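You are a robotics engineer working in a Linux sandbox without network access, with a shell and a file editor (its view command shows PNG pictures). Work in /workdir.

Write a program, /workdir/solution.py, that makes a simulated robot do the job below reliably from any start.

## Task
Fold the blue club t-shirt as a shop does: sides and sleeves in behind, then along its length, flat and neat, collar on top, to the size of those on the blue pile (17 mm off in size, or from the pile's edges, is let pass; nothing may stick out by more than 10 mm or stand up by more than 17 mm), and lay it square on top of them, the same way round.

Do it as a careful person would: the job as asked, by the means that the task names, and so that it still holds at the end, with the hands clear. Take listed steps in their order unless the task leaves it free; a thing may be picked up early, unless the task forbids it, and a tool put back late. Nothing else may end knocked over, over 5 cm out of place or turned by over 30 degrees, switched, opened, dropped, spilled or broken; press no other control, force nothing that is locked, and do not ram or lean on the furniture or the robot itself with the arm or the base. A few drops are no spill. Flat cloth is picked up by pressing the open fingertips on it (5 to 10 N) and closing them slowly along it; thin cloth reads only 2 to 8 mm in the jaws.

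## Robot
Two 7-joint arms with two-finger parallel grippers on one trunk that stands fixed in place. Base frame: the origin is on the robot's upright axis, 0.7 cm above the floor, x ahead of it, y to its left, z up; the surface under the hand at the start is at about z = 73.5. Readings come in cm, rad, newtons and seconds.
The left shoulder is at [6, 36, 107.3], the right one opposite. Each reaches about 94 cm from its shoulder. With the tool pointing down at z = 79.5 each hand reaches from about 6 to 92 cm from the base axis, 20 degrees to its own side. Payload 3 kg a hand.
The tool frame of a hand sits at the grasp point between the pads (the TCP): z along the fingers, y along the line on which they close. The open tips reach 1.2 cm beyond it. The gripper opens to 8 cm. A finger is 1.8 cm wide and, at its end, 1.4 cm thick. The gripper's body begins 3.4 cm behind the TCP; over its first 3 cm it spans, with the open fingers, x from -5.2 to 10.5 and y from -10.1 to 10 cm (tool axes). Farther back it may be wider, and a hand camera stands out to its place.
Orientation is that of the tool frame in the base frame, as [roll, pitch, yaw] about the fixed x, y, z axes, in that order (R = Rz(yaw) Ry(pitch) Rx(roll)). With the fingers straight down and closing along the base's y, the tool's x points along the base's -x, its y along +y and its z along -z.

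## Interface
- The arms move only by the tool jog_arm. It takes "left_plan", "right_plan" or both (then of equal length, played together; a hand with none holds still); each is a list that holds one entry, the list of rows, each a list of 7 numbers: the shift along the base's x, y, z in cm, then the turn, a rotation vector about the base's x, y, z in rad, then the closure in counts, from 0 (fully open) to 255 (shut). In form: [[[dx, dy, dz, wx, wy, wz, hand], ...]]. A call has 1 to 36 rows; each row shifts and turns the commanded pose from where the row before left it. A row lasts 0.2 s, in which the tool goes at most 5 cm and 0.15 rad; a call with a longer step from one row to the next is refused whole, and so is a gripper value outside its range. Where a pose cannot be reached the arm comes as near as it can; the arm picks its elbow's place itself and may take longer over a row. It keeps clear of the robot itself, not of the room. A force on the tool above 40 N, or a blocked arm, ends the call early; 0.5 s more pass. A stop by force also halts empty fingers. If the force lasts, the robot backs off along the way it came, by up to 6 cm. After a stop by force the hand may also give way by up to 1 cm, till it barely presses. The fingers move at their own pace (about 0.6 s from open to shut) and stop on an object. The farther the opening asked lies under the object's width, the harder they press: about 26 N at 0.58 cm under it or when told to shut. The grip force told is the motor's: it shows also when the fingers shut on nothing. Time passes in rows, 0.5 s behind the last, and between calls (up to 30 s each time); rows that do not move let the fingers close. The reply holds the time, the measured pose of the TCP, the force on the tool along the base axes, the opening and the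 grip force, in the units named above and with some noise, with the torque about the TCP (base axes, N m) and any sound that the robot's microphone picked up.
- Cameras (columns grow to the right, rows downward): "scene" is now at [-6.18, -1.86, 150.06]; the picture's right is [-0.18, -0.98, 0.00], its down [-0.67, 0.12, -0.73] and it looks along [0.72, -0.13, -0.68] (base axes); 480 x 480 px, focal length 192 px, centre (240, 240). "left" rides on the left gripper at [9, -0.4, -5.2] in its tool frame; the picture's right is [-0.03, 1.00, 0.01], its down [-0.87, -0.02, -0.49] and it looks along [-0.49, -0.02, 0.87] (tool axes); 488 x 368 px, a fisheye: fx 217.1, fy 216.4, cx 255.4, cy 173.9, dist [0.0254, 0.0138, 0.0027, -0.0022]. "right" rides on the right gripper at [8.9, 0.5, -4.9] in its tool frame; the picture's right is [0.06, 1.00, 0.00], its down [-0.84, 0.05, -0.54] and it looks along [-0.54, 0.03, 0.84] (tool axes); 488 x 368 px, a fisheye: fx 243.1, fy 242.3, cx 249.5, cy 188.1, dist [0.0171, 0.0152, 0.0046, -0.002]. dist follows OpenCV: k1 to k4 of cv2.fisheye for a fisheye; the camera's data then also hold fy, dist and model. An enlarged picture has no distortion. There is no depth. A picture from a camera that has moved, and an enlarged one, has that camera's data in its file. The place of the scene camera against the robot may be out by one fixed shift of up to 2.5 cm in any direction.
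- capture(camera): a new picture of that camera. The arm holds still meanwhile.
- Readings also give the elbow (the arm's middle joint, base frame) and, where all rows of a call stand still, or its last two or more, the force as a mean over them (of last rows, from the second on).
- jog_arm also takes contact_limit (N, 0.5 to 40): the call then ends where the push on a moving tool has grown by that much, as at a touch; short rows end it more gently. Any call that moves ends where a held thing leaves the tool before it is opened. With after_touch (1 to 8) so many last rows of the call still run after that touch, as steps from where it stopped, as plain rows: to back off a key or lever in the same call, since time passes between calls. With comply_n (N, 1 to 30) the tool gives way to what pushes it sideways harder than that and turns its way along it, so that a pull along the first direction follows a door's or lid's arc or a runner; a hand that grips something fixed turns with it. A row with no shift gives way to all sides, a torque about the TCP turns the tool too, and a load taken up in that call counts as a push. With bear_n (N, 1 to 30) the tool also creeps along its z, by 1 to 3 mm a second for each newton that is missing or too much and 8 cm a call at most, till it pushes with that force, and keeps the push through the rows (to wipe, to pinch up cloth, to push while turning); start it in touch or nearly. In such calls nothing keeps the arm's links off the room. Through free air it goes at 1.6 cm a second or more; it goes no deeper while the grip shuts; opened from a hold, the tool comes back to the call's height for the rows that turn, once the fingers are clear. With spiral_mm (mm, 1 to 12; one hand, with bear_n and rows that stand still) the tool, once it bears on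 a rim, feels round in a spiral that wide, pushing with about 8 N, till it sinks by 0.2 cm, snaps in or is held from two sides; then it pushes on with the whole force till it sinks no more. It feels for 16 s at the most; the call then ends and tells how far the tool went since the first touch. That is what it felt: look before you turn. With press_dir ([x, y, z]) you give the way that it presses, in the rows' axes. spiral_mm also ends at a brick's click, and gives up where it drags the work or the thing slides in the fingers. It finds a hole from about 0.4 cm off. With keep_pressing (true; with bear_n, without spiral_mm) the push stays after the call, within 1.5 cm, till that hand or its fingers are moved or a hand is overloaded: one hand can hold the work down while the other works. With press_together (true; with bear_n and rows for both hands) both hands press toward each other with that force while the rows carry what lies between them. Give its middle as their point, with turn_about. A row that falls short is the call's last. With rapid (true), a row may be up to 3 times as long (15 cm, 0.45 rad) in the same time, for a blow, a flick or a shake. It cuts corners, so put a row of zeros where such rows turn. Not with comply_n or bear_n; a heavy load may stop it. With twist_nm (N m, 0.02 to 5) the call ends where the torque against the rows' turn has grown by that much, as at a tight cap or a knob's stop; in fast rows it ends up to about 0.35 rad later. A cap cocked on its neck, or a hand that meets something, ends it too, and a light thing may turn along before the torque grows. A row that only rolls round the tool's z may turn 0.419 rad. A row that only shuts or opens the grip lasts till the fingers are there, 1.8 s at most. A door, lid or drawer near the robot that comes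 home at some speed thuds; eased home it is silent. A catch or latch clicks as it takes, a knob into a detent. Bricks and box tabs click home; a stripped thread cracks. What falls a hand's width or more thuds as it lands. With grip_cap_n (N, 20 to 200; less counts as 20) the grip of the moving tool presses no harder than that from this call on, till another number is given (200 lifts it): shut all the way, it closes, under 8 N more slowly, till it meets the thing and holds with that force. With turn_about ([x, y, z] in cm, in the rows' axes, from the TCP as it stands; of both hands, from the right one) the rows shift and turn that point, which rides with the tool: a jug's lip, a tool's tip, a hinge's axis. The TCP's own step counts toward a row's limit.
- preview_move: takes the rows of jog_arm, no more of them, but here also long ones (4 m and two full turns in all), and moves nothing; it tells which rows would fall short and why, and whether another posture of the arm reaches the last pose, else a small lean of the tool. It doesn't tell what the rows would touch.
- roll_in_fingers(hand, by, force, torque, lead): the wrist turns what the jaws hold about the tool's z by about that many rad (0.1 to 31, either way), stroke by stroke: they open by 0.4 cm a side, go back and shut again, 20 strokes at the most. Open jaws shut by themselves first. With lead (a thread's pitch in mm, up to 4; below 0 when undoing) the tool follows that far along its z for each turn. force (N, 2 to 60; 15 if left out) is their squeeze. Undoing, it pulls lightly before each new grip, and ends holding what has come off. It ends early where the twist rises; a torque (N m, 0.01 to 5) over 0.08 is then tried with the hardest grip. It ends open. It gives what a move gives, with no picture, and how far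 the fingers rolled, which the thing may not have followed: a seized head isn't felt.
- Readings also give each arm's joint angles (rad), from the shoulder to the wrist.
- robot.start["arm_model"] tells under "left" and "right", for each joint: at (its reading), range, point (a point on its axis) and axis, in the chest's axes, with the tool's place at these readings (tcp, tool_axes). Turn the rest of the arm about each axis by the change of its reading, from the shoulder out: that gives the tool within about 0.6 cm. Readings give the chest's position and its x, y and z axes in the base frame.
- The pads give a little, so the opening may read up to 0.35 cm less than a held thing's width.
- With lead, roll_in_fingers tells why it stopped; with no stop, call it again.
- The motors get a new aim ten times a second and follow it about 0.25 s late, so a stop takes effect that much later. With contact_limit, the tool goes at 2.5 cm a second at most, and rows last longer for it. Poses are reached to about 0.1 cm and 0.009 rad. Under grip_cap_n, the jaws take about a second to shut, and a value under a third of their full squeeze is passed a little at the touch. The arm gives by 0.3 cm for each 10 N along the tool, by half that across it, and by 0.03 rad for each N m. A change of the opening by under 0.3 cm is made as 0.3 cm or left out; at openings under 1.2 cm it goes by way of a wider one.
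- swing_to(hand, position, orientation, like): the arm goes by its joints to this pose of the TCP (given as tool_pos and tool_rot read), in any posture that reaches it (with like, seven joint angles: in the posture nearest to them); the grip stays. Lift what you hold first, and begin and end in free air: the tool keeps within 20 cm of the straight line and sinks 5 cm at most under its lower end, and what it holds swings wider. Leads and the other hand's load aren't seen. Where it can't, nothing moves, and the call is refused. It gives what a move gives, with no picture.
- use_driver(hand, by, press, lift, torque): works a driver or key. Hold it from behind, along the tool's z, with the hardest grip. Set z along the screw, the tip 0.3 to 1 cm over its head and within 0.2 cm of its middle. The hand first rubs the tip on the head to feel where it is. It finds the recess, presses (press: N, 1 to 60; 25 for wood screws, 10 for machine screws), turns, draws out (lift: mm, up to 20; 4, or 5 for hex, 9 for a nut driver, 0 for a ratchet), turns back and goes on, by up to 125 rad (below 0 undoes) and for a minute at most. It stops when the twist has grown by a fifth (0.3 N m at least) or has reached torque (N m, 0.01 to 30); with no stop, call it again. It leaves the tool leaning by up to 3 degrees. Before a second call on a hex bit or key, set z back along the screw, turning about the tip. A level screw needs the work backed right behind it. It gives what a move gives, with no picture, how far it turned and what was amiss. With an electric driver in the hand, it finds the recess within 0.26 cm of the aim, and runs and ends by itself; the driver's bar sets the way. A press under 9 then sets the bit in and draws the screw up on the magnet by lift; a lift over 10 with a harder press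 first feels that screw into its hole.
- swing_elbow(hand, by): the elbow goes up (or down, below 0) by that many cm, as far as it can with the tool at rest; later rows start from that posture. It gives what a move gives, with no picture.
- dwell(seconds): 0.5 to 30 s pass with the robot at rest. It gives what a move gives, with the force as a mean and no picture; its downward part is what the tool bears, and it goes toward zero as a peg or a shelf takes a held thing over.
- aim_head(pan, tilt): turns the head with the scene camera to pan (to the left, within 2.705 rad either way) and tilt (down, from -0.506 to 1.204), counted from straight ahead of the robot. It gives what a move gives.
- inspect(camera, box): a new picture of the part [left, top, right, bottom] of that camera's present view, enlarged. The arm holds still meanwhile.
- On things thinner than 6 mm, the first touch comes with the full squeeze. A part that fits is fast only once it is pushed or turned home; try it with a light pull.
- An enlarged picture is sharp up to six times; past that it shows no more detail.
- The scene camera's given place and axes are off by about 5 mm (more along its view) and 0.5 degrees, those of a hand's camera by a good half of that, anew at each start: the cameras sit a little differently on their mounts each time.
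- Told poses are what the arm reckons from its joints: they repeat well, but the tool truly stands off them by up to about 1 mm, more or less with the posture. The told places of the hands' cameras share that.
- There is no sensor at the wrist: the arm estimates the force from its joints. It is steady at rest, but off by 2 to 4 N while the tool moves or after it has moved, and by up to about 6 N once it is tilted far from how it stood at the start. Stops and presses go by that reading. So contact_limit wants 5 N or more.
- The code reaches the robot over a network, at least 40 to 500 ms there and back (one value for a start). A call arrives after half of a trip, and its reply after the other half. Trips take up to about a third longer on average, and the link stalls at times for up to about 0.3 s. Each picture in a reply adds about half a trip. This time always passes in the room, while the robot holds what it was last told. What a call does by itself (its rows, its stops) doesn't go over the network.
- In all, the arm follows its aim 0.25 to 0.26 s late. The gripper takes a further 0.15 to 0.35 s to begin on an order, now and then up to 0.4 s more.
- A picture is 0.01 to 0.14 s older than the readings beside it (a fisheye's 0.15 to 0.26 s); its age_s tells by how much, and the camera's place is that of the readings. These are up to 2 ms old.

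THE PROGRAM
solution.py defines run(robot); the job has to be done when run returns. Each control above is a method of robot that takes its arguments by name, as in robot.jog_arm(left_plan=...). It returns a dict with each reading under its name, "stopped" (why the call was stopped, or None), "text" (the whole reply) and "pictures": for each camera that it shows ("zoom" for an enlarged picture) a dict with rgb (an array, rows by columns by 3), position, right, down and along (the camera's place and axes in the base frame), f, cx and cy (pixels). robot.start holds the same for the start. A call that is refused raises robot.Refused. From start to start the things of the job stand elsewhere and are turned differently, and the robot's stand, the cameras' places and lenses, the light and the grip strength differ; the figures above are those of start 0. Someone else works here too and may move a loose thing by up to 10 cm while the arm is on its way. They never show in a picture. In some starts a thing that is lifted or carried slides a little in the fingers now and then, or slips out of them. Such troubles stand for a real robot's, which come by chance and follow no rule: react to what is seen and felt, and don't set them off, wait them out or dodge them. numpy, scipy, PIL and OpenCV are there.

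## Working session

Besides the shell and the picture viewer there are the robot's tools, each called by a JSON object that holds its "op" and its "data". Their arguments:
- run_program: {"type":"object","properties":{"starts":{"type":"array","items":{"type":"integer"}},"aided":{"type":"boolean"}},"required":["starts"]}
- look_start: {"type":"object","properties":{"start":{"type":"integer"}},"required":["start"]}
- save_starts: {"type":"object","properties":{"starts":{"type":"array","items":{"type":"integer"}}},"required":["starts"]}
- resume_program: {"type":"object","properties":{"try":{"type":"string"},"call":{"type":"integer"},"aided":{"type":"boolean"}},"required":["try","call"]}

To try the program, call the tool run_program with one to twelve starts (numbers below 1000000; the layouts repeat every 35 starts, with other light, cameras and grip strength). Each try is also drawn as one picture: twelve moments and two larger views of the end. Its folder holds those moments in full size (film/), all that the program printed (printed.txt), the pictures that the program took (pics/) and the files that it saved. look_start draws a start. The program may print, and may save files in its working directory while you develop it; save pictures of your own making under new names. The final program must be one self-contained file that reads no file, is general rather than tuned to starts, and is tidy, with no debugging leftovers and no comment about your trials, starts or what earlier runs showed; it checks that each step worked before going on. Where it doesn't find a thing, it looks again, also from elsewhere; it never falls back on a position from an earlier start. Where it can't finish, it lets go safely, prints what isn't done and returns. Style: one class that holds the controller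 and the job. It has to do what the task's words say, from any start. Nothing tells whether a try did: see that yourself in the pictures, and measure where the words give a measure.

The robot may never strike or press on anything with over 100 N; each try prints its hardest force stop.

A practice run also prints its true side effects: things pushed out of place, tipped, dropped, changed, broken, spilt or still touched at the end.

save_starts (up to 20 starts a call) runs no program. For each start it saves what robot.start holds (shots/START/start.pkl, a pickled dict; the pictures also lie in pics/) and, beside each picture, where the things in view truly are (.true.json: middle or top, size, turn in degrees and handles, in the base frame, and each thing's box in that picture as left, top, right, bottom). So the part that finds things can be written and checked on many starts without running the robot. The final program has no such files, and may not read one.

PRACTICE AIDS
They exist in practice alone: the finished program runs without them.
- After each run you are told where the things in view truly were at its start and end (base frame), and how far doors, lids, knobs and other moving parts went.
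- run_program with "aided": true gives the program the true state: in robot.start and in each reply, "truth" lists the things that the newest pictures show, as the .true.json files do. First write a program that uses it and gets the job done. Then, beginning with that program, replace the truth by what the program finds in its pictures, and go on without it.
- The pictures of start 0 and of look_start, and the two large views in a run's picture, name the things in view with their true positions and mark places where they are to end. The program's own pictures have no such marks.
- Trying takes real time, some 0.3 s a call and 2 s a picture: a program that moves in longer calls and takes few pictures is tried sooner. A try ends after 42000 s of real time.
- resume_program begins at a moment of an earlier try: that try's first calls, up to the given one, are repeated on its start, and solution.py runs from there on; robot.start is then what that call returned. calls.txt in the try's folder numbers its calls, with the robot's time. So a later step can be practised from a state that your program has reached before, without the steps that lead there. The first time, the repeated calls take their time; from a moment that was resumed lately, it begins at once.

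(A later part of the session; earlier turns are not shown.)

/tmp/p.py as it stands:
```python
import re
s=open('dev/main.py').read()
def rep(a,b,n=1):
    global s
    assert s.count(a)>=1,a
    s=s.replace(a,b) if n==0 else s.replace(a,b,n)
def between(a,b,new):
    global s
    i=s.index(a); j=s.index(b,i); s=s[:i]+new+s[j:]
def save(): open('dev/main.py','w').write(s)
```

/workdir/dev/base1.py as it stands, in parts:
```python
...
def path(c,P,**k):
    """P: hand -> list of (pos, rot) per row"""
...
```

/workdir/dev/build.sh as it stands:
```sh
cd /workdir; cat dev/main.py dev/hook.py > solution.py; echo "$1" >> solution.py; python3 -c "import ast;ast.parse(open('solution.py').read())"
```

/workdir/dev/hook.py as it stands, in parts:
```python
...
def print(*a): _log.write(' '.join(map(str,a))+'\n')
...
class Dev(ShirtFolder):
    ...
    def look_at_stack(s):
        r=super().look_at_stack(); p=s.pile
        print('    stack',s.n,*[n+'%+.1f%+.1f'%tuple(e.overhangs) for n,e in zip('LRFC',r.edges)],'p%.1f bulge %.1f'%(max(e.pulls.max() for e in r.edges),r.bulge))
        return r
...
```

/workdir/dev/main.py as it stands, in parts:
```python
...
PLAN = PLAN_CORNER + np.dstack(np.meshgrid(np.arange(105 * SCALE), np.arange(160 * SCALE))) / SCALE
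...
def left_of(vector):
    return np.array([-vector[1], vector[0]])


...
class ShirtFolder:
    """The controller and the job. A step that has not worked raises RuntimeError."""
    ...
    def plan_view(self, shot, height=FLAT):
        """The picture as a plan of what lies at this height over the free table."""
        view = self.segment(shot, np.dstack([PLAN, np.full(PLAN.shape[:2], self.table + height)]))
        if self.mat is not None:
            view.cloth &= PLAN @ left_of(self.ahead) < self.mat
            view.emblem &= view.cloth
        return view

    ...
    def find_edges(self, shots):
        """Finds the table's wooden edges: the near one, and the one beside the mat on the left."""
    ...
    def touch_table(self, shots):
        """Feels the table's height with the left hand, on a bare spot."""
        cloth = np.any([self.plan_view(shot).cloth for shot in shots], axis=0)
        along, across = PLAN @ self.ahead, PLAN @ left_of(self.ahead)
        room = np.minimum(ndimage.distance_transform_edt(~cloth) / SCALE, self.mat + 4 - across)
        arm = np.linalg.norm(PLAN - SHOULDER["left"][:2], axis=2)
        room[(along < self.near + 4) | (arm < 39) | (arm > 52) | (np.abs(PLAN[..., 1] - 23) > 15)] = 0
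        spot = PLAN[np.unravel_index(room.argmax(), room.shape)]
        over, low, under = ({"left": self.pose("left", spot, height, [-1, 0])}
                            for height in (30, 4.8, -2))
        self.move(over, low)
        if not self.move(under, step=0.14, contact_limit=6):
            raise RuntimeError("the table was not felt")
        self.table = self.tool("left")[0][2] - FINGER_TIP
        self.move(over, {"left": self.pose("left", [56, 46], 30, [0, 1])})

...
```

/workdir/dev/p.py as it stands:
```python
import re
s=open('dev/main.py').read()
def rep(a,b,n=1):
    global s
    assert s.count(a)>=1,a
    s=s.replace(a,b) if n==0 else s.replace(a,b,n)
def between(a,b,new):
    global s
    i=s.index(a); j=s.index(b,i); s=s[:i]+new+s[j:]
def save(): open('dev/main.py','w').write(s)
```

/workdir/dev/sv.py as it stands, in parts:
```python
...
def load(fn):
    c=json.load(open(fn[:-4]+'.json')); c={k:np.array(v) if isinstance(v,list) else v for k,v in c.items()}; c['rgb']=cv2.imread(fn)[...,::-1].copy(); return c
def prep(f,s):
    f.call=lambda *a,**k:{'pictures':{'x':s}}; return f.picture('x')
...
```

```bash
cd /workdir; for r in runs/054_* runs/055_*; do echo "${r#runs/05} $(grep -E "^10 " $r/arm.txt | sed 's/|.*//' | cut -d' ' -f6- | sed 's/e\[[^]]*\]//')"; done
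```

```text
4_start130 [51.  28.2  1.2 -0.  -0.  -0. ]  q[ 0.1  0.5  0.   2.5 -0.1  0.2  0.2] 
4_start131 [47.5 11.6  1.8  0.  -0.   0. ]  q[ 0.4  0.5  0.1  2.4 -0.2  0.3  0.7] 
4_start132 [36.9 34.8  1.1 -0.  -0.  -0. ]  q[ 0.   0.3  0.   2.9  0.  -0.1  0. ] 
4_start133 [40.8 25.8  1.5  0.   0.  -0. ]  q[ 0.2  0.4  0.   2.8 -0.2  0.   0.5] 
4_start134 [47.  19.3  2.1  0.   0.  -0. ]  q[ 0.3  0.4  0.   2.5 -0.1  0.2  0.4] 
4_start135 [51.7 17.4  1.5  0.  -0.   0. ]  q[ 0.3  0.5  0.1  2.4 -0.1  0.3  0.5] 
4_start136 [53.2 18.2  2.1  0.   0.  -0. ]  q[ 0.3  0.5  0.1  2.3 -0.1  0.3  0.5] 
4_start137 [47.4 35.9  1.7 -0.   0.   0. ]  q[-0.   0.4  0.   2.6 -0.   0.1  0. ] 
4_start138 [39.8 25.1  1.7 -0.   0.   0. ]  q[ 0.3  0.3  0.   2.8 -0.2  0.   0.5] 
4_start139 [44.8 20.4  1.6  0.   0.  -0. ]  q[ 0.2  0.4  0.1  2.6 -0.3  0.1  0.6] 
4_start140 [46.1 21.2  1.2 -0.   0.  -0. ]  q[ 0.2  0.4  0.1  2.6 -0.2  0.1  0.5] 
4_start142 [49.6 11.2  0.9 -0.   0.   0. ]  q[ 0.4  0.5  0.1  2.3 -0.1  0.3  0.6] 
5_start132 [45.1 38.   1.1  0.   0.   0. ]  q[-0.   0.4 -0.   2.7  0.1  0.1 -0.1] 
5_start138 [33.6  7.9  1.7 -0.  -0.   0. ]  q[ 0.5  0.4  0.2  2.7 -0.6  0.1  1.2] 
5_start143 [57.6 29.5  2.8  0.  -0.   0. ]  q[ 0.1  0.5  0.   2.3 -0.1  0.3  0.2] 
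5_start144 [44.6 30.   2.8  0.  -0.   0. ]  q[ 0.1  0.3  0.   2.7 -0.   0.1  0.2] 
5_start145 [53.4 27.3  2.2  0.  -0.  -0. ]  q[ 0.1  0.5  0.   2.4 -0.   0.3  0.2] 
5_start148 [49.5 22.7  2.4  0.  -0.   0. ]  q[ 0.2  0.4  0.1  2.5 -0.2  0.2  0.4] 
5_start152 [43.7 25.2  1.4 -0.   0.  -0. ]  q[ 0.2  0.4  0.   2.7 -0.2  0.1  0.4] 
5_start153 [44.6 30.1  2.2  0.   0.  -0. ]  q[ 0.2  0.4 -0.   2.7  0.   0.1  0.1] 
5_start154 [44.6 30.4  1.1 -0.  -0.  -0. ]  q[ 0.1  0.4  0.   2.7 -0.1  0.1  0.2] 
5_start157 [36.4  8.   2.7 -0.   0.   0. ]  q[ 0.3  0.4  0.3  2.6 -0.6  0.2  1.2] 
5_start159 [43.5 24.5  1.7  0.  -0.  -0. ]  q[ 0.2  0.4  0.   2.7 -0.2  0.1  0.4] 
5_start162 [33.2  8.   2.8 -0.   0.   0. ]  q[ 0.4  0.4  0.3  2.7 -0.7  0.2  1.3] 
```

```bash
cd /workdir; cat dev/ld.py; cat dev/sv.py | head -50; ls runs/055_start144/pics | head
```

```text
import sys,pickle,glob; sys.path.insert(0,'/workdir/dev')
from main import *; from mont import mont; from view import render
np.set_printoptions(precision=1,suppress=True,linewidth=200)
class _R:
    start={}
def ld(fn):
    d=pickle.load(open(fn,'rb')); d['shot']['blueness']=d['shot']['blueness'].astype(np.float32)
    f=ShirtFolder(_R); f.table=d['table']; vars(f).update(d['ctx']); f.pile=SimpleNamespace(**d['pile'])
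    T=[t for t in d['truth'] or [] if t['name'].startswith('blue club')]; d['T']=T[0] if T else None
    return f,d
def shirt(fn):
    f,d=ld(fn); v=f.plan_view(d['shot'],d['height']); m=f.shirt_in(v); return f,d,v,f.measure(m,PLAN[m].mean(0),f.ahead)
def uv(p,x): x=np.asarray(x)[...,:2]-p.foot; return np.stack([x@left_of(p.axis),x@p.axis],-1)
import sys,json,os; sys.path.insert(0,'/workdir/dev')
from ld import *
def load(fn):
    c=json.load(open(fn[:-4]+'.json')); c={k:np.array(v) if isinstance(v,list) else v for k,v in c.items()}; c['rgb']=cv2.imread(fn)[...,::-1].copy(); return c
def prep(f,s):
    f.call=lambda *a,**k:{'pictures':{'x':s}}; return f.picture('x')
class R: start={}
def surveys():
    seen={}
    for r in sorted(glob.glob('/workdir/runs/*')):
        if os.path.exists(r+'/pics/003_right.png') and os.path.exists(r+'/pics/005_scene.png') and os.path.exists(r+'/pics/004_left.png'): seen[int(r.split('start')[1])]=r
    for k,r in sorted(seen.items()):
        f=ShirtFolder(R); yield k,f,[prep(f,load(r+'/pics/'+n+'.png')) for n in('003_right','004_left','005_scene')]
000_left.json
000_left.png
000_right.json
000_right.png
000_scene.json
000_scene.png
004_right.json
004_right.png
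007_left.json
007_left.png
```

```bash
cd /workdir; python3 - <<'E'
exec(open('dev/p.py').read())
rep('''        """Feels the table's height with the left hand, on a bare spot."""''','''        """Feels the table's height with the left hand, on a bare spot and with the wrist well bent."""''')
rep('''        room[(along < self.near + 4) | (arm < 39) | (arm > 52) | (np.abs(PLAN[..., 1] - 23) > 15)] = 0
        spot = PLAN[np.unravel_index(room.argmax(), room.shape)]
''','''        allowed = (along > self.near + 4) & (arm > 39) & (arm < 52) & (np.abs(PLAN[..., 1] - 23) < 15)
        spot = PLAN[np.unravel_index(np.argmax(allowed * (np.minimum(room, 11) + 0.1 * arm)), room.shape)]
''')
save()
E
cat > /tmp/t.py <<'E'
import sys; sys.path.insert(0,'/workdir/dev')
from sv import *
from multiprocessing import Pool
def one(r):
    f=ShirtFolder(R); fs=sorted(glob.glob(r+'/pics/*.png'))[3:6]
    shots=[prep(f,load(x)) for x in fs]
    if not f.find_edges(shots): return r+' no edges'
    out=[]
    class X(Exception): pass
    def mv(*w,**k): out.append(w[0]['left'][:2]); raise X
    f.move=mv
    try: f.touch_table(shots)
    except X: pass
    s=out[0]; cloth=np.any([f.plan_view(x).cloth for x in shots],axis=0)
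    return '%s %s arm %.0f cloth %.1f mat %.1f'%(r[-3:],s,np.linalg.norm(s-[6,36]),np.linalg.norm(PLAN[cloth]-s,axis=1).min(),f.mat-s@left_of(f.ahead))
with Pool(8) as P: print(*P.map(one,sorted(glob.glob('/workdir/runs/05[45]_*'))),sep='\n')
E
python3 /tmp/t.py
```

```text
130 [57.6 29.6] arm 52 cloth 16.6 mat 12.7
131 [54.4 17. ] arm 52 cloth 20.8 mat 7.8
132 [45.  37.8] arm 39 cloth 9.7 mat 8.7
133 [57.8 32.2] arm 52 cloth 11.2 mat 7.8
134 [55.  18.6] arm 52 cloth 17.5 mat 15.4
135 [55.  18.6] arm 52 cloth 19.7 mat 16.1
136 [55.  18.6] arm 52 cloth 15.8 mat 12.9
137 [57.8 34.2] arm 52 cloth 11.1 mat 15.6
138 [57.4 32.6] arm 52 cloth 10.5 mat 6.5
139 [57.6 29.6] arm 52 cloth 15.6 mat 8.7
140 [55.  18.6] arm 52 cloth 11.9 mat 18.7
142 [55.  18.6] arm 52 cloth 21.1 mat 10.0
132 [45.  37.8] arm 39 cloth 9.7 mat 8.9
138 [57.4 32.6] arm 52 cloth 10.5 mat 6.5
143 [57.6 29.6] arm 52 cloth 16.3 mat 12.5
144 [57.8 31.6] arm 52 cloth 12.4 mat 8.5
145 [55.6 20.4] arm 52 cloth 11.4 mat 21.3
148 [55.6 20.4] arm 52 cloth 11.9 mat 14.9
152 [57.6 29.6] arm 52 cloth 18.4 mat 9.3
153 [57.8 32. ] arm 52 cloth 11.2 mat 8.1
154 [57.8 31.6] arm 52 cloth 12.0 mat 14.0
157 [37.2  8.2] arm 42 cloth 11.0 mat 48.4
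159 [56.4 24.8] arm 52 cloth 10.7 mat 6.7
162 [33.4  8.2] arm 39 cloth 8.8 mat 47.1
```

```bash
cd /workdir; cat > dev/unused.py <<'E'
import ast,re,sys
src=open(sys.argv[1]).read(); t=ast.parse(src)
names=[n.name for n in ast.walk(t) if isinstance(n,ast.FunctionDef)]+[x.id for n in t.body if isinstance(n,ast.Assign) for x in ast.walk(n.targets[0]) if isinstance(x,ast.Name)]+[a.asname or a.name for n in t.body if isinstance(n,(ast.Import,ast.ImportFrom)) for a in n.names]
print('once:',[n for n in names if len(re.findall(r'\b%s\b'%n,src))<2])
for f in ast.walk(t):
    if isinstance(f,ast.FunctionDef):
        st={x.id for x in ast.walk(f) if isinstance(x,ast.Name) and isinstance(x.ctx,ast.Store)}|{a.arg for a in f.args.args}
        ld={x.id for x in ast.walk(f) if isinstance(x,ast.Name) and isinstance(x.ctx,ast.Load)}
        if st-ld-{'_'}: print(f.name,st-ld-{'_'})
print('long:',[i+1 for i,l in enumerate(src.split('\n')) if len(l)>112])
E
python3 dev/unused.py dev/main.py; cp dev/main.py dev/main_057.py; sh dev/build.sh "Dev.REAL=5600"; sed -i "s/'p%.1f bulge %.1f'%(max(e.pulls.max() for e in r.edges),r.bulge))/'p%.1f bulge %.1f e%+.1f'%(max(e.pulls.max() for e in r.edges),r.bulge,r.emblem_width-p.emblem_width))/" dev/hook.py; sh dev/build.sh "Dev.REAL=5600"; grep -c emblem_width solution.py
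```

```text
once: ['__init__']
long: [561, 842, 982]
3
```

{"op": "run_program", "data": {"starts": [163,164,165,166,167,168,169,170,171,172,173,174]}}

```text
start 163: the program ran to its end; ended at 398 s after 239 calls; force stops 1, the hardest at 40 N; side effects: none; picture: runs/057_start163/film.png
truly, at the start (base frame, cm): blue club t-shirt middle [51.0, 2.1, 77.7], its own corners (two of the hem, then the upper outer ends) [[52.7, 1.3, 75.2], [49.8, 7.3, 75.3], [47.9, 11.1, 75.7], [56.9, -5.8, 75.2]], the middle of its top edge [51.9, 13.5, 75.3], 24% lying open; folded club t-shirt middle [46.4, -31.1, 78.1]; folded club t-shirt middle [46.0, -31.8, 76.1]; pink leader spool middle [59.6, 39.1, 77.0], turned -70.0 degrees; green cleaner bottle middle [70.3, 40.1, 79.7], turned -55.0 degrees; red spare spool middle [47.7, 41.9, 77.0], turned -64.0 degrees; blue washer tub middle [41.8, 45.1, 77.1], turned -100.0 degrees; yellow grease jar middle [45.2, 51.4, 77.1], turned -105.0 degrees; purple wax stick middle [54.0, 54.1, 77.9], turned -153.0 degrees; white swab tube middle [73.0, 51.1, 78.7], turned -70.0 degrees; amber oil dropper middle [61.8, 57.0, 79.3], turned -106.0 degrees
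truly, at the end (base frame, cm): blue club t-shirt middle [44.9, -31.5, 79.5], its own corners (two of the hem, then the upper outer ends) [[55.0, -27.9, 79.8], [55.4, -33.1, 79.4], [44.6, -30.2, 79.1], [46.3, -32.5, 79.5]], the middle of its top edge [56.5, -31.1, 79.3], 27% lying open; pink leader spool middle [59.6, 39.1, 77.0], turned -70.0 degrees; green cleaner bottle middle [70.3, 40.1, 79.7], turned -55.0 degrees; purple wax stick middle [54.0, 54.1, 77.9], turned -153.0 degrees; folded club t-shirt middle [46.3, -31.2, 77.7]; red spare spool middle [47.7, 41.9, 77.0], turned -64.0 degrees; amber oil dropper middle [61.8, 57.0, 79.3], turned -106.0 degrees; white swab tube middle [73.0, 51.1, 78.7], turned -70.0 degrees; folded club t-shirt middle [45.9, -31.8, 76.0]; yellow grease jar middle [45.2, 51.4, 77.1], turned -105.0 degrees; blue washer tub middle [41.8, 45.1, 77.1], turned -100.0 degrees; orange bearing carton middle [37.9, 58.2, 77.2], turned -92.0 degrees

start 164: the program ran to its end; ended at 599 s after 320 calls; force stops 1, the hardest at 40 N; side effects: club tee is still touched; picture: runs/057_start164/film.png
truly, at the start (base frame, cm): blue club t-shirt middle [61.7, 7.6, 76.7], its own corners (two of the hem, then the upper outer ends) [[63.5, 7.0, 74.2], [60.0, 12.6, 74.3], [57.7, 16.2, 74.7], [68.5, 0.4, 74.2]], the middle of its top edge [61.4, 19.1, 74.3], 24% lying open; folded club t-shirt middle [59.1, -38.9, 77.1]; pink leader spool middle [65.9, 44.0, 76.0], turned -120.0 degrees; folded club t-shirt middle [59.1, -39.8, 75.1]; red spare spool middle [57.0, 48.1, 76.0], turned -117.0 degrees; blue washer tub middle [46.9, 48.0, 76.1], turned -77.0 degrees; green cleaner bottle middle [74.4, 43.4, 78.7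], turned -99.0 degrees; yellow grease jar middle [56.3, 56.3, 76.1], turned -80.0 degrees; purple wax stick middle [63.8, 57.0, 76.9], turned -110.0 degrees
truly, at the end (base frame, cm): blue club t-shirt middle [58.9, 16.8, 80.0], its own corners (two of the hem, then the upper outer ends) [[51.5, 21.5, 75.2], [58.0, 3.5, 74.9], [51.2, 1.1, 74.2], [58.7, 36.4, 96.2]], the middle of its top edge [55.6, 24.2, 76.4], 35% lying open; pink leader spool middle [65.9, 44.0, 76.0], turned -120.0 degrees; red spare spool middle [57.0, 48.1, 76.0], turned -117.0 degrees; green cleaner bottle middle [74.4, 43.4, 78.7], turned -99.0 degrees; blue washer tub middle [46.9, 48.0, 76.1], turned -77.0 degrees; yellow grease jar middle [56.3, 56.3, 76.1], turned -80.0 degrees; purple wax stick middle [63.8, 57.0, 76.9], turned -110.0 degrees; amber oil dropper middle [68.1, 60.6, 78.3], turned -82.0 degrees; orange bearing carton middle [49.3, 63.2, 76.2], turned -88.0 degrees; white swab tube middle [78.7, 59.4, 77.7], turned -104.0 degrees; folded club t-shirt middle [59.1, -38.9, 77.1]; folded club t-shirt middle [59.1, -39.8, 75.1]

start 165: the program ran to its end; ended at 465 s after 265 calls; force stops 0; side effects: none; picture: runs/057_start165/film.png
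truly, at the start (base frame, cm): blue club t-shirt middle [68.4, 0.4, 76.0], its own corners (two of the hem, then the upper outer ends) [[70.3, 0.0, 73.6], [66.0, 5.1, 73.6], [63.2, 8.3, 74.0], [76.1, -5.7, 73.5]], the middle of its top edge [66.4, 11.7, 73.6], 24% lying open; folded club t-shirt middle [71.6, -34.6, 76.4]; folded club t-shirt middle [70.8, -34.6, 74.4]; blue washer tub middle [54.5, 49.3, 75.5], turned -116.0 degrees; red spare spool middle [65.5, 48.4, 75.4], turned -66.0 degrees; pink leader spool middle [74.0, 46.9, 75.4], turned -38.0 degrees
truly, at the end (base frame, cm): blue club t-shirt middle [71.5, -33.2, 77.7], its own corners (two of the hem, then the upper outer ends) [[82.2, -38.5, 77.4], [76.7, -39.8, 77.6], [75.2, -32.7, 77.6], [72.0, -36.3, 77.7]], the middle of its top edge [79.7, -42.0, 77.9], 28% lying open; blue washer tub middle [54.5, 49.3, 75.5], turned -116.0 degrees; red spare spool middle [65.5, 48.4, 75.4], turned -66.0 degrees; folded club t-shirt middle [71.6, -34.4, 75.9]; pink leader spool middle [74.0, 46.9, 75.4], turned -38.0 degrees; folded club t-shirt middle [70.8, -34.6, 74.3]; purple wax stick middle [67.0, 60.7, 76.3], turned -48.0 degrees; orange bearing carton middle [51.9, 60.7, 75.6], turned -120.0 degrees; yellow grease jar middle [58.1, 64.0, 75.5], turned -87.0 degrees; amber oil dropper middle [74.8, 62.2, 77.7], turned -116.0 degrees; green cleaner bottle middle [85.7, 54.9, 78.1], turned -56.0 degrees; white swab tube middle [85.0, 61.0, 77.1], turned -73.0 degrees

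start 166: the program ran to its end; ended at 542 s after 298 calls; force stops 1, the hardest at 40 N; side effects: club tee is still touched; picture: runs/057_start166/film.png
truly, at the start (base frame, cm): blue club t-shirt middle [56.1, -16.8, 76.6], its own corners (two of the hem, then the upper outer ends) [[57.3, -18.2, 74.2], [57.2, -11.6, 74.2], [57.1, -7.3, 74.6], [58.2, -26.4, 74.1]], the middle of its top edge [61.7, -6.8, 74.2], 24% lying open; folded club t-shirt middle [46.3, -44.2, 77.0]; folded club t-shirt middle [45.6, -44.8, 75.0]; blue washer tub middle [46.4, 36.2, 76.1], turned -122.0 degrees; pink leader spool middle [70.9, 27.8, 76.0], turned -60.0 degrees; red spare spool middle [58.8, 40.0, 76.0], turned -50.0 degrees; orange bearing carton middle [51.6, 41.9, 76.2], turned -58.0 degrees; white swab tube middle [72.7, 34.9, 77.7], turned -123.0 degrees; amber oil dropper middle [69.6, 39.1, 78.3], turned -124.0 degrees; purple wax stick middle [64.8, 43.3, 76.9], turned -139.0 degrees
truly, at the end (base frame, cm): blue club t-shirt middle [43.7, -42.6, 78.5], its own corners (two of the hem, then the upper outer ends) [[50.2, -44.2, 77.9], [50.2, -49.6, 78.0], [44.8, -41.1, 77.6], [45.2, -41.3, 78.8]], the middle of its top edge [53.4, -49.0, 78.3], 26% lying open; folded club t-shirt middle [46.1, -44.1, 76.6]; folded club t-shirt middle [45.6, -44.7, 74.9]; red spare spool middle [58.8, 40.0, 76.0], turned -50.0 degrees; white swab tube middle [72.7, 34.9, 77.7], turned -123.0 degrees; amber oil dropper middle [69.6, 39.1, 78.3], turned -124.0 degrees; blue washer tub middle [46.4, 36.2, 76.1], turned -122.0 degrees; pink leader spool middle [70.9, 27.8, 76.0], turned -60.0 degrees; orange bearing carton middle [51.6, 41.9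, 76.2], turned -58.0 degrees; purple wax stick middle [64.8, 43.3, 76.9], turned -139.0 degrees; yellow grease jar middle [59.5, 46.5, 76.1], turned -115.0 degrees; green cleaner bottle middle [80.2, 33.6, 78.7], turned -117.0 degrees

start 167: the program ran to its end; ended at 494 s after 280 calls; force stops 0; side effects: none; picture: runs/057_start167/film.png
truly, at the start (base frame, cm): blue club t-shirt middle [54.8, 15.2, 75.9], its own corners (two of the hem, then the upper outer ends) [[56.6, 14.8, 73.5], [52.4, 19.9, 73.5], [49.7, 23.2, 73.9], [62.4, 8.9, 73.4]], the middle of its top edge [53.0, 26.5, 73.5], 24% lying open; pink leader spool middle [46.9, 53.1, 75.2], turned -106.0 degrees; red spare spool middle [38.0, 49.6, 75.2], turned -137.0 degrees; green cleaner bottle middle [59.1, 59.5, 77.9], turned -21.0 degrees; amber oil dropper middle [48.5, 61.7, 77.5], turned -86.0 degrees; blue washer tub middle [33.2, 56.5, 75.3], turned -53.0 degrees; folded club t-shirt middle [69.2, -18.7, 76.3]; purple wax stick middle [42.8, 65.3, 76.1], turned -100.0 degrees; white swab tube middle [58.0, 69.2, 76.9], turned -56.0 degrees; folded club t-shirt middle [69.1, -19.5, 74.3]
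truly, at the end (base frame, cm): blue club t-shirt middle [65.5, -19.1, 77.6], its own corners (two of the hem, then the upper outer ends) [[73.8, -12.5, 77.4], [71.6, -18.0, 77.4], [66.4, -15.6, 77.5], [68.4, -19.3, 78.0]], the middle of its top edge [76.6, -13.3, 77.6], 28% lying open; green cleaner bottle middle [59.1, 59.5, 77.9], turned -21.0 degrees; amber oil dropper middle [48.5, 61.7, 77.5], turned -86.0 degrees; pink leader spool middle [46.9, 53.1, 75.2], turned -106.0 degrees; white swab tube middle [58.0, 69.2, 76.9], turned -56.0 degrees; folded club t-shirt middle [68.9, -18.8, 75.8]; purple wax stick middle [42.8, 65.3, 76.1], turned -100.0 degrees; folded club t-shirt middle [69.1, -19.5, 74.2]; red spare spool middle [38.0, 49.6, 75.2], turned -137.0 degrees; yellow grease jar middle [37.1, 65.3, 75.3], turned -95.0 degrees; blue washer tub middle [33.2, 56.5, 75.3], turned -53.0 degrees; orange bearing carton middle [29.2, 65.7, 75.4], turned -68.0 degrees

start 168: the program ran to its end; ended at 505 s after 256 calls; force stops 0; side effects: none; picture: runs/057_start168/film.png
truly, at the start (base frame, cm): blue club t-shirt middle [59.6, 6.2, 76.4], its own corners (two of the hem, then the upper outer ends) [[61.2, 5.3, 73.9], [58.6, 11.4, 73.9], [56.8, 15.3, 74.3], [65.2, -1.9, 73.9]], the middle of its top edge [60.9, 17.6, 73.9], 23% lying open; folded club t-shirt middle [68.6, -28.5, 76.8]; folded club t-shirt middle [68.4, -29.2, 74.8]; red spare spool middle [48.8, 44.2, 75.7], turned -54.0 degrees; pink leader spool middle [56.6, 46.1, 75.7], turned -119.0 degrees; blue washer tub middle [39.6, 46.8, 75.8], turned -71.0 degrees; green cleaner bottle middle [66.8, 46.7, 78.4], turned -25.0 degrees; amber oil dropper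 middle [58.4, 54.8, 78.0], turned -129.0 degrees; purple wax stick middle [48.2, 57.8, 76.6], turned -49.0 degrees; orange bearing carton middle [35.2, 52.8, 75.9], turned -86.0 degrees; white swab tube middle [63.4, 56.6, 77.4], turned -140.0 degrees; yellow grease jar middle [42.1, 58.3, 75.8], turned -82.0 degrees
truly, at the end (base frame, cm): blue club t-shirt middle [67.3, -28.5, 78.0], its own corners (two of the hem, then the upper outer ends) [[74.6, -22.3, 77.8], [74.7, -24.6, 77.7], [67.5, -27.6, 77.9], [71.2, -28.3, 77.9]], the middle of its top edge [78.0, -23.5, 78.2], 28% lying open; green cleaner bottle middle [66.8, 46.7, 78.4], turned -25.0 degrees; amber oil dropper middle [58.4, 54.8, 78.0], turned -129.0 degrees; pink leader spool middle [56.6, 46.1, 75.7], turned -119.0 degrees; white swab tube middle [63.4, 56.6, 77.4], turned -140.0 degrees; red spare spool middle [48.8, 44.2, 75.7], turned -54.0 degrees; folded club t-shirt middle [68.4, -28.5, 76.1]; purple wax stick middle [48.2, 57.8, 76.6], turned -49.0 degrees; folded club t-shirt middle [68.3, -29.3, 74.6]; blue washer tub middle [39.6, 46.8, 75.8], turned -71.0 degrees; yellow grease jar middle [42.1, 58.3, 75.8], turned -82.0 degrees; orange bearing carton middle [35.2, 52.8, 75.9], turned -86.0 degrees

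start 169: the program ran to its end; ended at 484 s after 278 calls; force stops 0; side effects: none; picture: runs/057_start169/film.png
truly, at the start (base frame, cm): blue club t-shirt middle [61.7, -9.0, 77.0], its own corners (two of the hem, then the upper outer ends) [[62.8, -10.5, 74.5], [63.1, -3.8, 74.5], [63.2, 0.4, 74.9], [63.2, -18.7, 74.5]], the middle of its top edge [67.9, 0.7, 74.5], 24% lying open; red spare spool middle [58.2, 38.8, 76.3], turned -57.0 degrees; folded club t-shirt middle [60.6, -35.3, 77.4]; folded club t-shirt middle [59.8, -35.6, 75.4]; blue washer tub middle [53.0, 44.5, 76.4], turned -61.0 degrees; pink leader spool middle [69.1, 47.5, 76.3], turned -71.0 degrees; green cleaner bottle middle [78.9, 45.3, 79.0], turned -138.0 degrees; purple wax stick middle [62.7, 51.6, 77.2], turned -49.0 degrees; white swab tube middle [74.7, 52.1, 78.0], turned -74.0 degrees; amber oil dropper middle [67.3, 54.3, 78.6], turned -109.0 degrees; yellow grease jar middle [51.8, 52.0, 76.4], turned -102.0 degrees
truly, at the end (base frame, cm): blue club t-shirt middle [58.7, -34.7, 78.5], its own corners (two of the hem, then the upper outer ends) [[68.8, -38.0, 78.8], [65.2, -41.3, 78.3], [62.4, -33.7, 78.3], [59.5, -39.6, 78.9]], the middle of its top edge [69.9, -39.4, 79.0], 28% lying open; folded club t-shirt middle [60.3, -35.3, 76.7]; folded club t-shirt middle [59.7, -35.6, 75.1]; red spare spool middle [58.2, 38.8, 76.3], turned -57.0 degrees; blue washer tub middle [53.0, 44.5, 76.4], turned -61.0 degrees; purple wax stick middle [62.7, 51.6, 77.2], turned -49.0 degrees; pink leader spool middle [69.1, 47.5, 76.3], turned -71.0 degrees; amber oil dropper middle [67.3, 54.3, 78.6], turned -109.0 degrees; yellow grease jar middle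 [51.8, 52.0, 76.4], turned -102.0 degrees; white swab tube middle [74.7, 52.1, 78.0], turned -74.0 degrees; green cleaner bottle middle [78.9, 45.3, 79.0], turned -138.0 degrees; orange bearing carton middle [48.2, 57.3, 76.5], turned -82.0 degrees

start 170: the program ran to its end; ended at 498 s after 244 calls; force stops 0; side effects: none; picture: runs/057_start170/film.png
truly, at the start (base frame, cm): blue club t-shirt middle [71.4, -7.8, 76.4], its own corners (two of the hem, then the upper outer ends) [[73.0, -8.9, 73.9], [71.0, -2.5, 73.9], [69.6, 1.5, 74.3], [76.3, -16.4, 73.9]], the middle of its top edge [73.9, 3.4, 74.0], 24% lying open; folded club t-shirt middle [71.2, -39.5, 76.8]; folded club t-shirt middle [70.7, -40.1, 74.8]; red spare spool middle [63.1, 41.4, 75.7], turned -86.0 degrees; blue washer tub middle [54.5, 41.1, 75.8], turned -115.0 degrees; pink leader spool middle [73.9, 39.3, 75.7], turned -64.0 degrees; green cleaner bottle middle [84.1, 38.4, 78.4], turned -49.0 degrees; purple wax stick middle [68.7, 51.0, 76.6], turned -122.0 degrees; orange bearing carton middle [54.0, 50.5, 75.9], turned -97.0 degrees
truly, at the end (base frame, cm): blue club t-shirt middle [68.8, -40.1, 77.9], its own corners (two of the hem, then the upper outer ends) [[77.2, -38.3, 77.9], [77.9, -40.3, 77.8], [72.4, -34.9, 77.7], [73.9, -44.2, 78.3]], the middle of its top edge [80.9, -38.3, 78.1], 28% lying open; folded club t-shirt middle [70.8, -39.6, 76.2]; folded club t-shirt middle [70.6, -40.2, 74.6]; blue washer tub middle [54.5, 41.1, 75.8], turned -115.0 degrees; red spare spool middle [63.1, 41.4, 75.7], turned -86.0 degrees; orange bearing carton middle [54.0, 50.5, 75.9], turned -97.0 degrees; pink leader spool middle [73.9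, 39.3, 75.7], turned -64.0 degrees; purple wax stick middle [68.7, 51.0, 76.6], turned -122.0 degrees; yellow grease jar middle [62.0, 56.0, 75.8], turned -66.0 degrees; amber oil dropper middle [72.3, 55.3, 78.0], turned -136.0 degrees; green cleaner bottle middle [84.1, 38.4, 78.4], turned -49.0 degrees; white swab tube middle [81.8, 47.9, 77.4], turned -144.0 degrees

start 171: the program ran to its end; ended at 471 s after 242 calls; force stops 0; side effects: none; picture: runs/057_start171/film.png
truly, at the start (base frame, cm): blue club t-shirt middle [71.3, -5.0, 76.9], its own corners (two of the hem, then the upper outer ends) [[73.1, -5.6, 74.4], [69.3, -0.1, 74.5], [66.9, 3.4, 74.9], [78.3, -11.9, 74.4]], the middle of its top edge [70.5, 6.4, 74.5], 24% lying open; folded club t-shirt middle [59.8, -44.6, 77.3]; folded club t-shirt middle [60.2, -45.3, 75.3]; blue washer tub middle [61.5, 36.0, 76.3], turned -78.0 degrees; red spare spool middle [66.5, 41.1, 76.2], turned -61.0 degrees; pink leader spool middle [80.7, 34.5, 76.2], turned -126.0 degrees; orange bearing carton middle [60.6, 48.8, 76.4], turned -127.0 degrees; amber oil dropper middle [79.9, 41.2, 78.5], turned -111.0 degrees; purple wax stick middle [75.4, 46.5, 77.1], turned -93.0 degrees; yellow grease jar middle [69.4, 49.8, 76.3], turned -149.0 degrees
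truly, at the end (base frame, cm): blue club t-shirt middle [58.4, -47.4, 78.4], its own corners (two of the hem, then the upper outer ends) [[57.1, -36.5, 77.7], [63.1, -37.2, 78.0], [54.7, -44.8, 78.2], [63.8, -47.9, 78.6]], the middle of its top edge [63.2, -36.4, 78.3], 27% lying open; folded club t-shirt middle [59.6, -44.8, 76.6]; folded club t-shirt middle [60.1, -45.3, 75.1]; blue washer tub middle [61.5, 36.0, 76.3], turned -78.0 degrees; red spare spool middle [66.5, 41.1, 76.2], turned -61.0 degrees; orange bearing carton middle [60.6, 48.8, 76.4], turned -127.0 degrees; yellow grease jar middle [69.4, 49.8, 76.3], turned -149.0 degrees; purple wax stick middle [75.4, 46.5, 77.1], turned -93.0 degrees; amber oil dropper middle [79.9, 41.2, 78.5], turned -111.0 degrees; pink leader spool middle [80.7, 34.5, 76.2], turned -126.0 degrees; green cleaner bottle middle [91.1, 33.3, 78.9], turned -95.0 degrees; white swab tube middle [94.6, 42.8, 77.9], turned -99.0 degrees

start 172: the program ran to its end; ended at 470 s after 239 calls; force stops 0; side effects: none; picture: runs/057_start172/film.png
truly, at the start (base frame, cm): blue club t-shirt middle [44.8, 15.0, 76.6], its own corners (two of the hem, then the upper outer ends) [[46.7, 15.2, 74.1], [41.1, 18.8, 74.1], [37.5, 21.0, 74.5], [54.0, 11.4, 74.1]], the middle of its top edge [39.6, 25.2, 74.1], 24% lying open; folded club t-shirt middle [59.9, -25.5, 77.0]; folded club t-shirt middle [59.6, -26.3, 75.0]; green cleaner bottle middle [57.2, 61.0, 78.6], turned -48.0 degrees; red spare spool middle [34.2, 59.3, 75.9], turned -46.0 degrees; pink leader spool middle [49.6, 64.9, 75.9], turned -109.0 degrees; purple wax stick middle [41.9, 67.8, 76.8], turned -119.0 degrees; blue washer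 tub middle [25.7, 57.8, 76.0], turned -95.0 degrees; white swab tube middle [54.5, 70.1, 77.6], turned -79.0 degrees
truly, at the end (base frame, cm): blue club t-shirt middle [58.6, -26.7, 78.4], its own corners (two of the hem, then the upper outer ends) [[68.7, -20.7, 78.8], [67.6, -24.7, 78.4], [59.4, -21.4, 78.2], [62.3, -30.3, 78.9]], the middle of its top edge [68.8, -22.2, 79.1], 27% lying open; folded club t-shirt middle [59.7, -25.7, 76.6]; green cleaner bottle middle [57.2, 61.0, 78.6], turned -48.0 degrees; folded club t-shirt middle [59.5, -26.3, 74.9]; pink leader spool middle [49.6, 64.9, 75.9], turned -109.0 degrees; white swab tube middle [54.5, 70.1, 77.6], turned -79.0 degrees; amber oil dropper middle [47.2, 71.6, 78.2], turned -53.0 degrees; purple wax stick middle [41.9, 67.8, 76.8], turned -119.0 degrees; red spare spool middle [34.2, 59.3, 75.9], turned -46.0 degrees; yellow grease jar middle [35.7, 69.2, 76.0], turned -109.0 degrees; blue washer tub middle [25.7, 57.8, 76.0], turned -95.0 degrees

start 173: the program ran to its end; ended at 494 s after 265 calls; force stops 1, the hardest at 40 N; side effects: club tee is still touched; picture: runs/057_start173/film.png
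truly, at the start (base frame, cm): blue club t-shirt middle [57.6, 6.7, 76.5], its own corners (two of the hem, then the upper outer ends) [[59.4, 6.0, 74.1], [56.3, 11.8, 74.1], [54.2, 15.5, 74.5], [63.9, -0.9, 74.0]], the middle of its top edge [58.1, 18.2, 74.1], 24% lying open; folded club t-shirt middle [53.3, -40.9, 76.9]; folded club t-shirt middle [53.0, -41.7, 74.9]; pink leader spool middle [48.8, 43.1, 75.8], turned -71.0 degrees; red spare spool middle [40.2, 44.3, 75.8], turned -41.0 degrees; blue washer tub middle [34.3, 41.6, 75.9], turned -99.0 degrees; green cleaner bottle middle [54.4, 54.7, 78.5], turned -36.0 degrees
truly, at the end (base frame, cm): blue club t-shirt middle [54.8, -40.4, 78.2], its own corners (two of the hem, then the upper outer ends) [[59.5, -34.4, 76.9], [62.0, -43.4, 77.4], [62.1, -36.6, 77.1], [60.4, -34.1, 77.2]], the middle of its top edge [63.2, -37.7, 78.7], 27% lying open; folded club t-shirt middle [53.1, -41.0, 76.3]; folded club t-shirt middle [52.9, -41.7, 74.7]; pink leader spool middle [48.8, 43.1, 75.8], turned -71.0 degrees; green cleaner bottle middle [54.4, 54.7, 78.5], turned -36.0 degrees; red spare spool middle [40.2, 44.3, 75.8], turned -41.0 degrees; white swab tube middle [59.0, 59.1, 77.5], turned -92.0 degrees; amber oil dropper middle [47.5, 58.6, 78.2], turned -112.0 degrees; purple wax stick middle [41.6, 54.1, 76.7], turned -65.0 degrees; blue washer tub middle [34.3, 41.6, 75.9], turned -99.0 degrees; yellow grease jar middle [35.4, 57.2, 75.9], turned -66.0 degrees; orange bearing carton middle [29.1, 51.1, 76.0], turned -75.0 degrees

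start 174: the program ran to its end; ended at 444 s after 230 calls; force stops 0; side effects: none; picture: runs/057_start174/film.png
truly, at the start (base frame, cm): blue club t-shirt middle [72.1, 6.8, 76.4], its own corners (two of the hem, then the upper outer ends) [[73.8, 5.8, 73.9], [71.5, 12.1, 74.0], [70.0, 16.0, 74.4], [77.3, -1.6, 73.9]], the middle of its top edge [74.2, 18.1, 74.0], 24% lying open; folded club t-shirt middle [73.1, -34.5, 76.8]; folded club t-shirt middle [72.7, -35.3, 74.8]; red spare spool middle [49.8, 44.3, 75.7], turned -98.0 degrees; pink leader spool middle [55.0, 49.2, 75.7], turned -78.0 degrees; blue washer tub middle [38.8, 43.2, 75.8], turned -72.0 degrees; green cleaner bottle middle [62.1, 55.6, 78.4], turned -86.0 degrees; yellow grease jar middle [47.7, 53.7, 75.8], turned -45.0 degrees; purple wax stick middle [52.5, 57.3, 76.6], turned -80.0 degrees
truly, at the end (base frame, cm): blue club t-shirt middle [70.5, -33.8, 77.9], its own corners (two of the hem, then the upper outer ends) [[80.3, -29.0, 77.9], [81.2, -35.2, 77.8], [72.0, -30.3, 77.7], [72.6, -37.0, 77.9]], the middle of its top edge [81.0, -30.2, 78.1], 27% lying open; folded club t-shirt middle [72.9, -34.6, 76.1]; folded club t-shirt middle [72.6, -35.3, 74.6]; red spare spool middle [49.8, 44.3, 75.7], turned -98.0 degrees; pink leader spool middle [55.0, 49.2, 75.7], turned -78.0 degrees; green cleaner bottle middle [62.1, 55.6, 78.4], turned -86.0 degrees; purple wax stick middle [52.5, 57.3, 76.6], turned -80.0 degrees; yellow grease jar middle [47.7, 53.7, 75.8], turned -45.0 degrees; blue washer tub middle [38.8, 43.2, 75.8], turned -72.0 degrees; amber oil dropper middle [60.7, 62.4, 78.0], turned -102.0 degrees; white swab tube middle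 [70.4, 61.8, 77.4], turned -79.0 degrees; orange bearing carton middle [36.7, 54.9, 75.9], turned -88.0 degrees
```

```bash
cd /workdir; for n in 164; do echo "== $n"; cut -c1-170 runs/057_start$n/log.txt | grep -v "swing\|truth"; done
```

```text
== 164
survey n0 t0 real0
    relief 1  n23 mid 3.7 med 3.7 max 4.4 []
    table 74.17 yaw -6.8 near 36.7 mat 46.5 origin [39.2  5.9] pile c[ 58.7 -38.9] a46.7 L21.9 W18.2 h3.70 e[ 57.1 -39.4] ea46.7
    look 28 c[63.3  6. ] a-41.4 L23.3 W17.5 area 353 flat/sl 0 0.318 0.374 off -7.5 open None 
pick n28 t41 real43 right
      > 35 jog_arm stopped in row 1 (right hand): the force on the tool passed its limit at 40 N (the readings are from after the stop); the commande
    pinch 36 diff 0.11 r [70.8 -0.8  1.2] lean0.00 F-1 w0.31 dt 9.7
draw_out n36 t52 real173 right
    pinch 43  l [65.8  1.8  1.5] lean0.01 F5 w0.29 dt 6.8
lay_hanging_side_out n43 t67 real586
    look 50 c[67.2  0.9] a-4.8 L30.1 W31.1 area 959 flat/sl 0 0.602 0.607 off -1.2 open None 
    fit 0.88 axis -4 crease 8 hem 2 sleeves 1
    pinch 58 diff 0.06 l [55.5 16.6  1.5] lean0.01 F6 w0.26 r [ 54.2 -11.3   1.7] lean0.01 F6 w0.29 dt 7.9
draw_taut n58 t98 real930 27.5 3.141592653589793
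    -> 27.912164014995327
lay_away n58 t98 real930 27.912164014995327 3.141592653589793
    look 68 c[59.4  0.5] a-14.3 L40.4 W31.6 area 1344 flat/sl 0 0.669 0.587 off -4.3 open None 
lay_by_shoulders n68 t121 real1194
    pinch 74 diff 0.06 l [76.9  9.9  1.5] lean0.01 F4 w0.44 r [ 69.7 -16.2   1.4] lean0.00 F4 w0.20 dt 15.7
lay_toward n74 t137 real1423 27.011192124747105 0.35
    look 82 c[61.9  3.7] a-7.4 L43.0 W31.7 area 1357 flat/sl 1 0.440 0.551 off 0.3 open None 
slide n82 t154 real1681 12
    look 96 c[63.2 12.9] a3.0 L42.1 W31.8 area 1376 flat/sl 1 0.448 0.663 off 11.3 open None 
slide n96 t180 real1831
    look 108 c[60.7  2.3] a-5.1 L41.9 W32.4 area 1446 flat/sl 1 0.666 0.637 off -0.8 open None 
tug n108 t200 real1959
    look 119 c[60.   2.4] a-5.5 L43.5 W31.7 area 1464 flat/sl 1 0.664 0.638 off -0.9 open None 
    relief 2  n128 mid 1.1 med 1.2 max 3.3 []
    pile 133 c[ 58.8 -38.8] a46.7 L21.9 W18.3 h3.20 e[ 57.3 -39.4] ea47.5
    look 138 c[59.9  2.4] a-5.4 L43.1 W31.4 area 1435 flat/sl 1 0.665 0.636 off -1.0 open None 
fold_side n138 t243 real2058 right
    pinch 146 diff 0.06 r [ 68.7 -20.4   1.5] lean0.01 F5 w0.26 l [38.9 -9.6  1.4] lean0.00 F6 w0.24 dt 9.9
    look 154 c[59.9  5. ] a-6.7 L42.9 W25.4 area 1135 flat/sl 0 0.726 0.456 off 1.4 open None 
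fold_side n154 t276 real2363 left
    pinch 162 diff 0.04 l [72.5 24.1  1.4] lean0.01 F6 w0.26 r [40.8 17.6  1.5] lean0.01 F4 w0.26 dt 14.2
    look 173 c[59.6  2. ] a-7.5 L42.6 W19.4 area 818 flat/sl 0 0.448 0.444 off -1.7 open None 
fold_length n173 t318 real2717
    look 176 c[59.6  2.1] a-7.6 L42.6 W19.4 area 815 flat/sl 0 0.448 0.446 off -1.6 open None 
Trying again: the folded sides do not match the pile.
let_go n176 t321 real2720
fold_length n180 t328 real2724
    look 184 c[59.6  2.1] a-7.7 L42.6 W19.4 area 816 flat/sl 0 0.452 0.446 off -1.7 open None 
Trying again: the folded sides do not match the pile.
let_go n184 t333 real2730
fold_length n188 t340 real2734
    look 192 c[59.6  2.1] a-7.6 L42.5 W19.4 area 816 flat/sl 0 0.453 0.445 off -1.6 open None 
Trying again: the folded sides do not match the pile.
let_go n192 t346 real2739
take_off_pile n196 t353 real2744
    relief 3  n205 mid 3.3 med 3.2 max 3.9 []
    look 210 c[59.6  2.1] a-7.7 L42.6 W19.4 area 816 flat/sl 0 0.454 0.442 off -1.7 open None 
    fit 0.58 axis 0 crease 18 hem 0 sleeves 0
    pinch 218 diff 0.03 l [39.  -2.8  1.6] lean0.01 F7 w0.37 r [76.7 -8.2  1.5] lean0.00 F5 w0.39 dt 8.8
draw_taut n218 t385 real2843 44 1.5707963267948966
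    -> 39.58373522453867
lay_away n220 t392 real2993 39.58373522453867 1.5707963267948966
    look 231 c[54.6  3.9] a-1.0 L28.1 W42.2 area 1135 flat/sl 0 0.470 0.422 off 1.3 open None 
    fit 0.85 axis -86 crease 12 hem 1 sleeves 0
    pinch 239 diff 0.05 l [65.7 22.9  1.4] lean0.01 F8 w0.44 r [69.  -2.6  1.4] lean0.00 F6 w0.41 dt 12.8
draw_taut n239 t432 real3471 44 1.5707963267948966
    -> 28.63345814870905
lay_toward n241 t437 real3592 28.63345814870905 1.5707963267948966
    look 250 c[62.4 -1.3] a20.8 L45.5 W31.5 area 1354 flat/sl 0 0.604 0.540 off -1.2 open None 
    fit 0.91 axis -115 crease 18 hem 2 sleeves 2
pick n250 t456 real3804 right
    pinch 257 diff 0.08 r [ 78.  -16.2   1.2] lean0.00 F9 w0.26 dt 10.7
draw_out n257 t469 real3892 right
    pinch 264  l [62.9  4.7  1.4] lean0.01 F7 w0.31 dt 6.9
lay_hanging_side_out n264 t486 real4274
    look 271 c[63.6  1. ] a-10.9 L27.3 W31.5 area 879 flat/sl 0 0.754 0.662 off -3.3 open None 
    fit 0.91 axis -145 crease 4 hem 1 sleeves 2
    MISS {'left': 0.36, 'right': 0.0}
    pinch 281 diff 0.05 l [51.4 14.1  6.2] lean0.00 F0 w3.25 r [ 71.5 -20.6   5.9] lean0.00 F-1 w3.30 dt 16.2
Spreading goes on after a setback: the pinch caught no cloth.
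    look 287 c[63.5  1. ] a-10.0 L27.3 W31.7 area 877 flat/sl 0 0.747 0.651 off -3.1 open None 
    fit 0.90 axis -145 crease 4 hem 1 sleeves 2
    MISS {'left': 0.49, 'right': 0.0}
    pinch 297 diff 0.05 l [51.6 13.8  6.1] lean0.00 F-0 w3.25 r [ 71.6 -19.9   5.9] lean0.00 F-1 w3.30 dt 16.5
Spreading goes on after a setback: the pinch caught no cloth.
let_go n297 t556 real5146
    look 304 c[63.5  1. ] a-8.7 L27.3 W32.0 area 883 flat/sl 0 0.739 0.677 off -2.7 open None 
    fit 0.91 axis -145 crease 4 hem 1 sleeves 2
pick n304 t567 real5204 left
    pinch 312 diff 0.05 l [52.2 13.6  1.5] lean0.00 F4 w0.36 dt 11.1
draw_out n312 t585 real5323 left
    pinch 318  r [67.7  4.5  1.6] lean0.00 F7 w3.54 dt 5.1
STOP limit
end n318 t599 real5620
```

```bash
cd /workdir; for n in 166 173 163; do echo "== $n"; cut -c1-170 runs/057_start$n/log.txt | grep -v "swing\|truth" | sed -n '/fold_length/,$p'; done
```

```text
== 166
fold_length n228 t408 real3520
    look 232 c[59.  -8.2] a-13.1 L43.0 W17.0 area 743 flat/sl 0 0.526 0.516 off -0.4 open None 
    pinch 240 diff 0.01 l [39.5  2.5  1.9] lean0.20 F4 w0.26 r [37.3 -9.2  1.7] lean0.21 F3 w0.39 dt 9.4
carry_to_pile n244 t437 real3860
    pile 247 c[ 46.  -44.5] a-7.5 L21.7 W18.2 h3.50 e[ 44.8 -43.5] ea-7.2
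    look 252 c[ 68.7 -10.7] a-12.1 L21.1 W18.0 area 363 flat/sl 0 0.474 0.458 off -0.3 open None 
      > 258 jog_arm stopped in row 1 (right hand): the force on the tool passed its limit at 40 N (the readings are from after the stop); the commande
    pinch 259 diff 0.01 r [62.3 -9.   1.7] lean0.22 F8 w0.90 dt 11.5
    over: emblem moved [-0.4  1.7] hang None
    rel [-0.1  5.2] w 0.68
square_up n265 t480 real4706
    relief 3  n291 mid 5.8 med 5.4 max 7.0 []
    stack 291 L-0.8-1.7 R+1.2+0.9 F+0.1-0.0 C+0.7-0.3 p1.4 bulge 1.4 e-0.2
tweak n291 t531 real5450 2.100000000000003
    rel [ 8.2 11.9] w 0.15
STOP limit
end n296 t542 real5611
== 173
fold_length n173 t326 real3015
    look 176 c[58.5  0. ] a0.7 L42.9 W18.1 area 779 flat/sl 0 0.474 0.500 off -1.3 open None 
    pinch 184 diff 0.02 l [37.3  6.7  1.6] lean0.20 F2 w0.27 r [37.7 -6.8  1.8] lean0.20 F3 w0.27 dt 8.9
carry_to_pile n188 t352 real3295
    pile 192 c[ 53.2 -41. ] a20.0 L21.9 W18.3 h3.30 e[ 51.6 -40.7] ea20.0
    look 197 c[69.   0.1] a-0.5 L21.8 W18.8 area 389 flat/sl 0 0.448 0.460 off -4.8 open None 
      > 203 jog_arm stopped in row 1 (right hand): the force on the tool passed its limit at 40 N (the readings are from after the stop); the commande
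    pinch 204 diff 0.00 r [61.9 -0.   1.8] lean0.21 F4 w0.54 dt 12.0
    over: emblem moved [-0.2 -0.1] hang None
    rel [-0.1  5.1] w 0.51
square_up n210 t392 real3923
    relief 3  n233 mid 4.8 med 5.0 max 6.6 []
    stack 233 L-1.2-0.3 R-0.6+1.7 F-3.5-3.5 C+3.2+2.2 p3.4 bulge 1.5 e-2.2
    relief 4  n259 mid 4.8 med 4.9 max 6.3 []
    stack 259 L-1.1+1.2 R-0.8+1.9 F-3.7-3.4 C+3.0+2.2 p3.4 bulge 1.3 e-0.6
tweak n259 t483 real5455 1.7000000000000028
    rel [-0.3  1.1] w 0.27
STOP limit
end n263 t494 real5658
== 163
fold_length n175 t293 real2706
    look 178 c[59.1  4.9] a-7.9 L42.7 W17.6 area 745 flat/sl 0 0.451 0.452 off -1.7 open None 
    pinch 186 diff 0.05 l [39.8 14.1  1.7] lean0.20 F2 w0.35 r [37.9  1.2  1.7] lean0.19 F2 w0.32 dt 9.0
carry_to_pile n190 t316 real3018
    pile 193 c[ 46.  -31.1] a8.8 L21.5 W18.0 h3.50 e[ 44.5 -30.5] ea8.8
    look 198 c[69.9  3.3] a-7.4 L21.1 W17.8 area 359 flat/sl 0 0.420 0.429 off -2.4 open None 
      > 204 jog_arm stopped in row 1 (right hand): the force on the tool passed its limit at 40 N (the readings are from after the stop); the commande
    pinch 205 diff 0.04 r [63.3  4.3  1.8] lean0.22 F3 w0.91 dt 10.8
    over: emblem moved [0.4 0.1] hang None
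    rel [-0.   5.2] w 0.88
square_up n211 t351 real3802
    relief 3  n234 mid 5.7 med 5.3 max 6.3 []
    stack 234 L-0.3-1.0 R+0.6+0.2 F+0.4-0.3 C-0.2+0.0 p0.7 bulge 0.9 e+0.0
The shirt lies folded on the pile.
let_go n234 t392 real4444
end n237 t397 real4448
```

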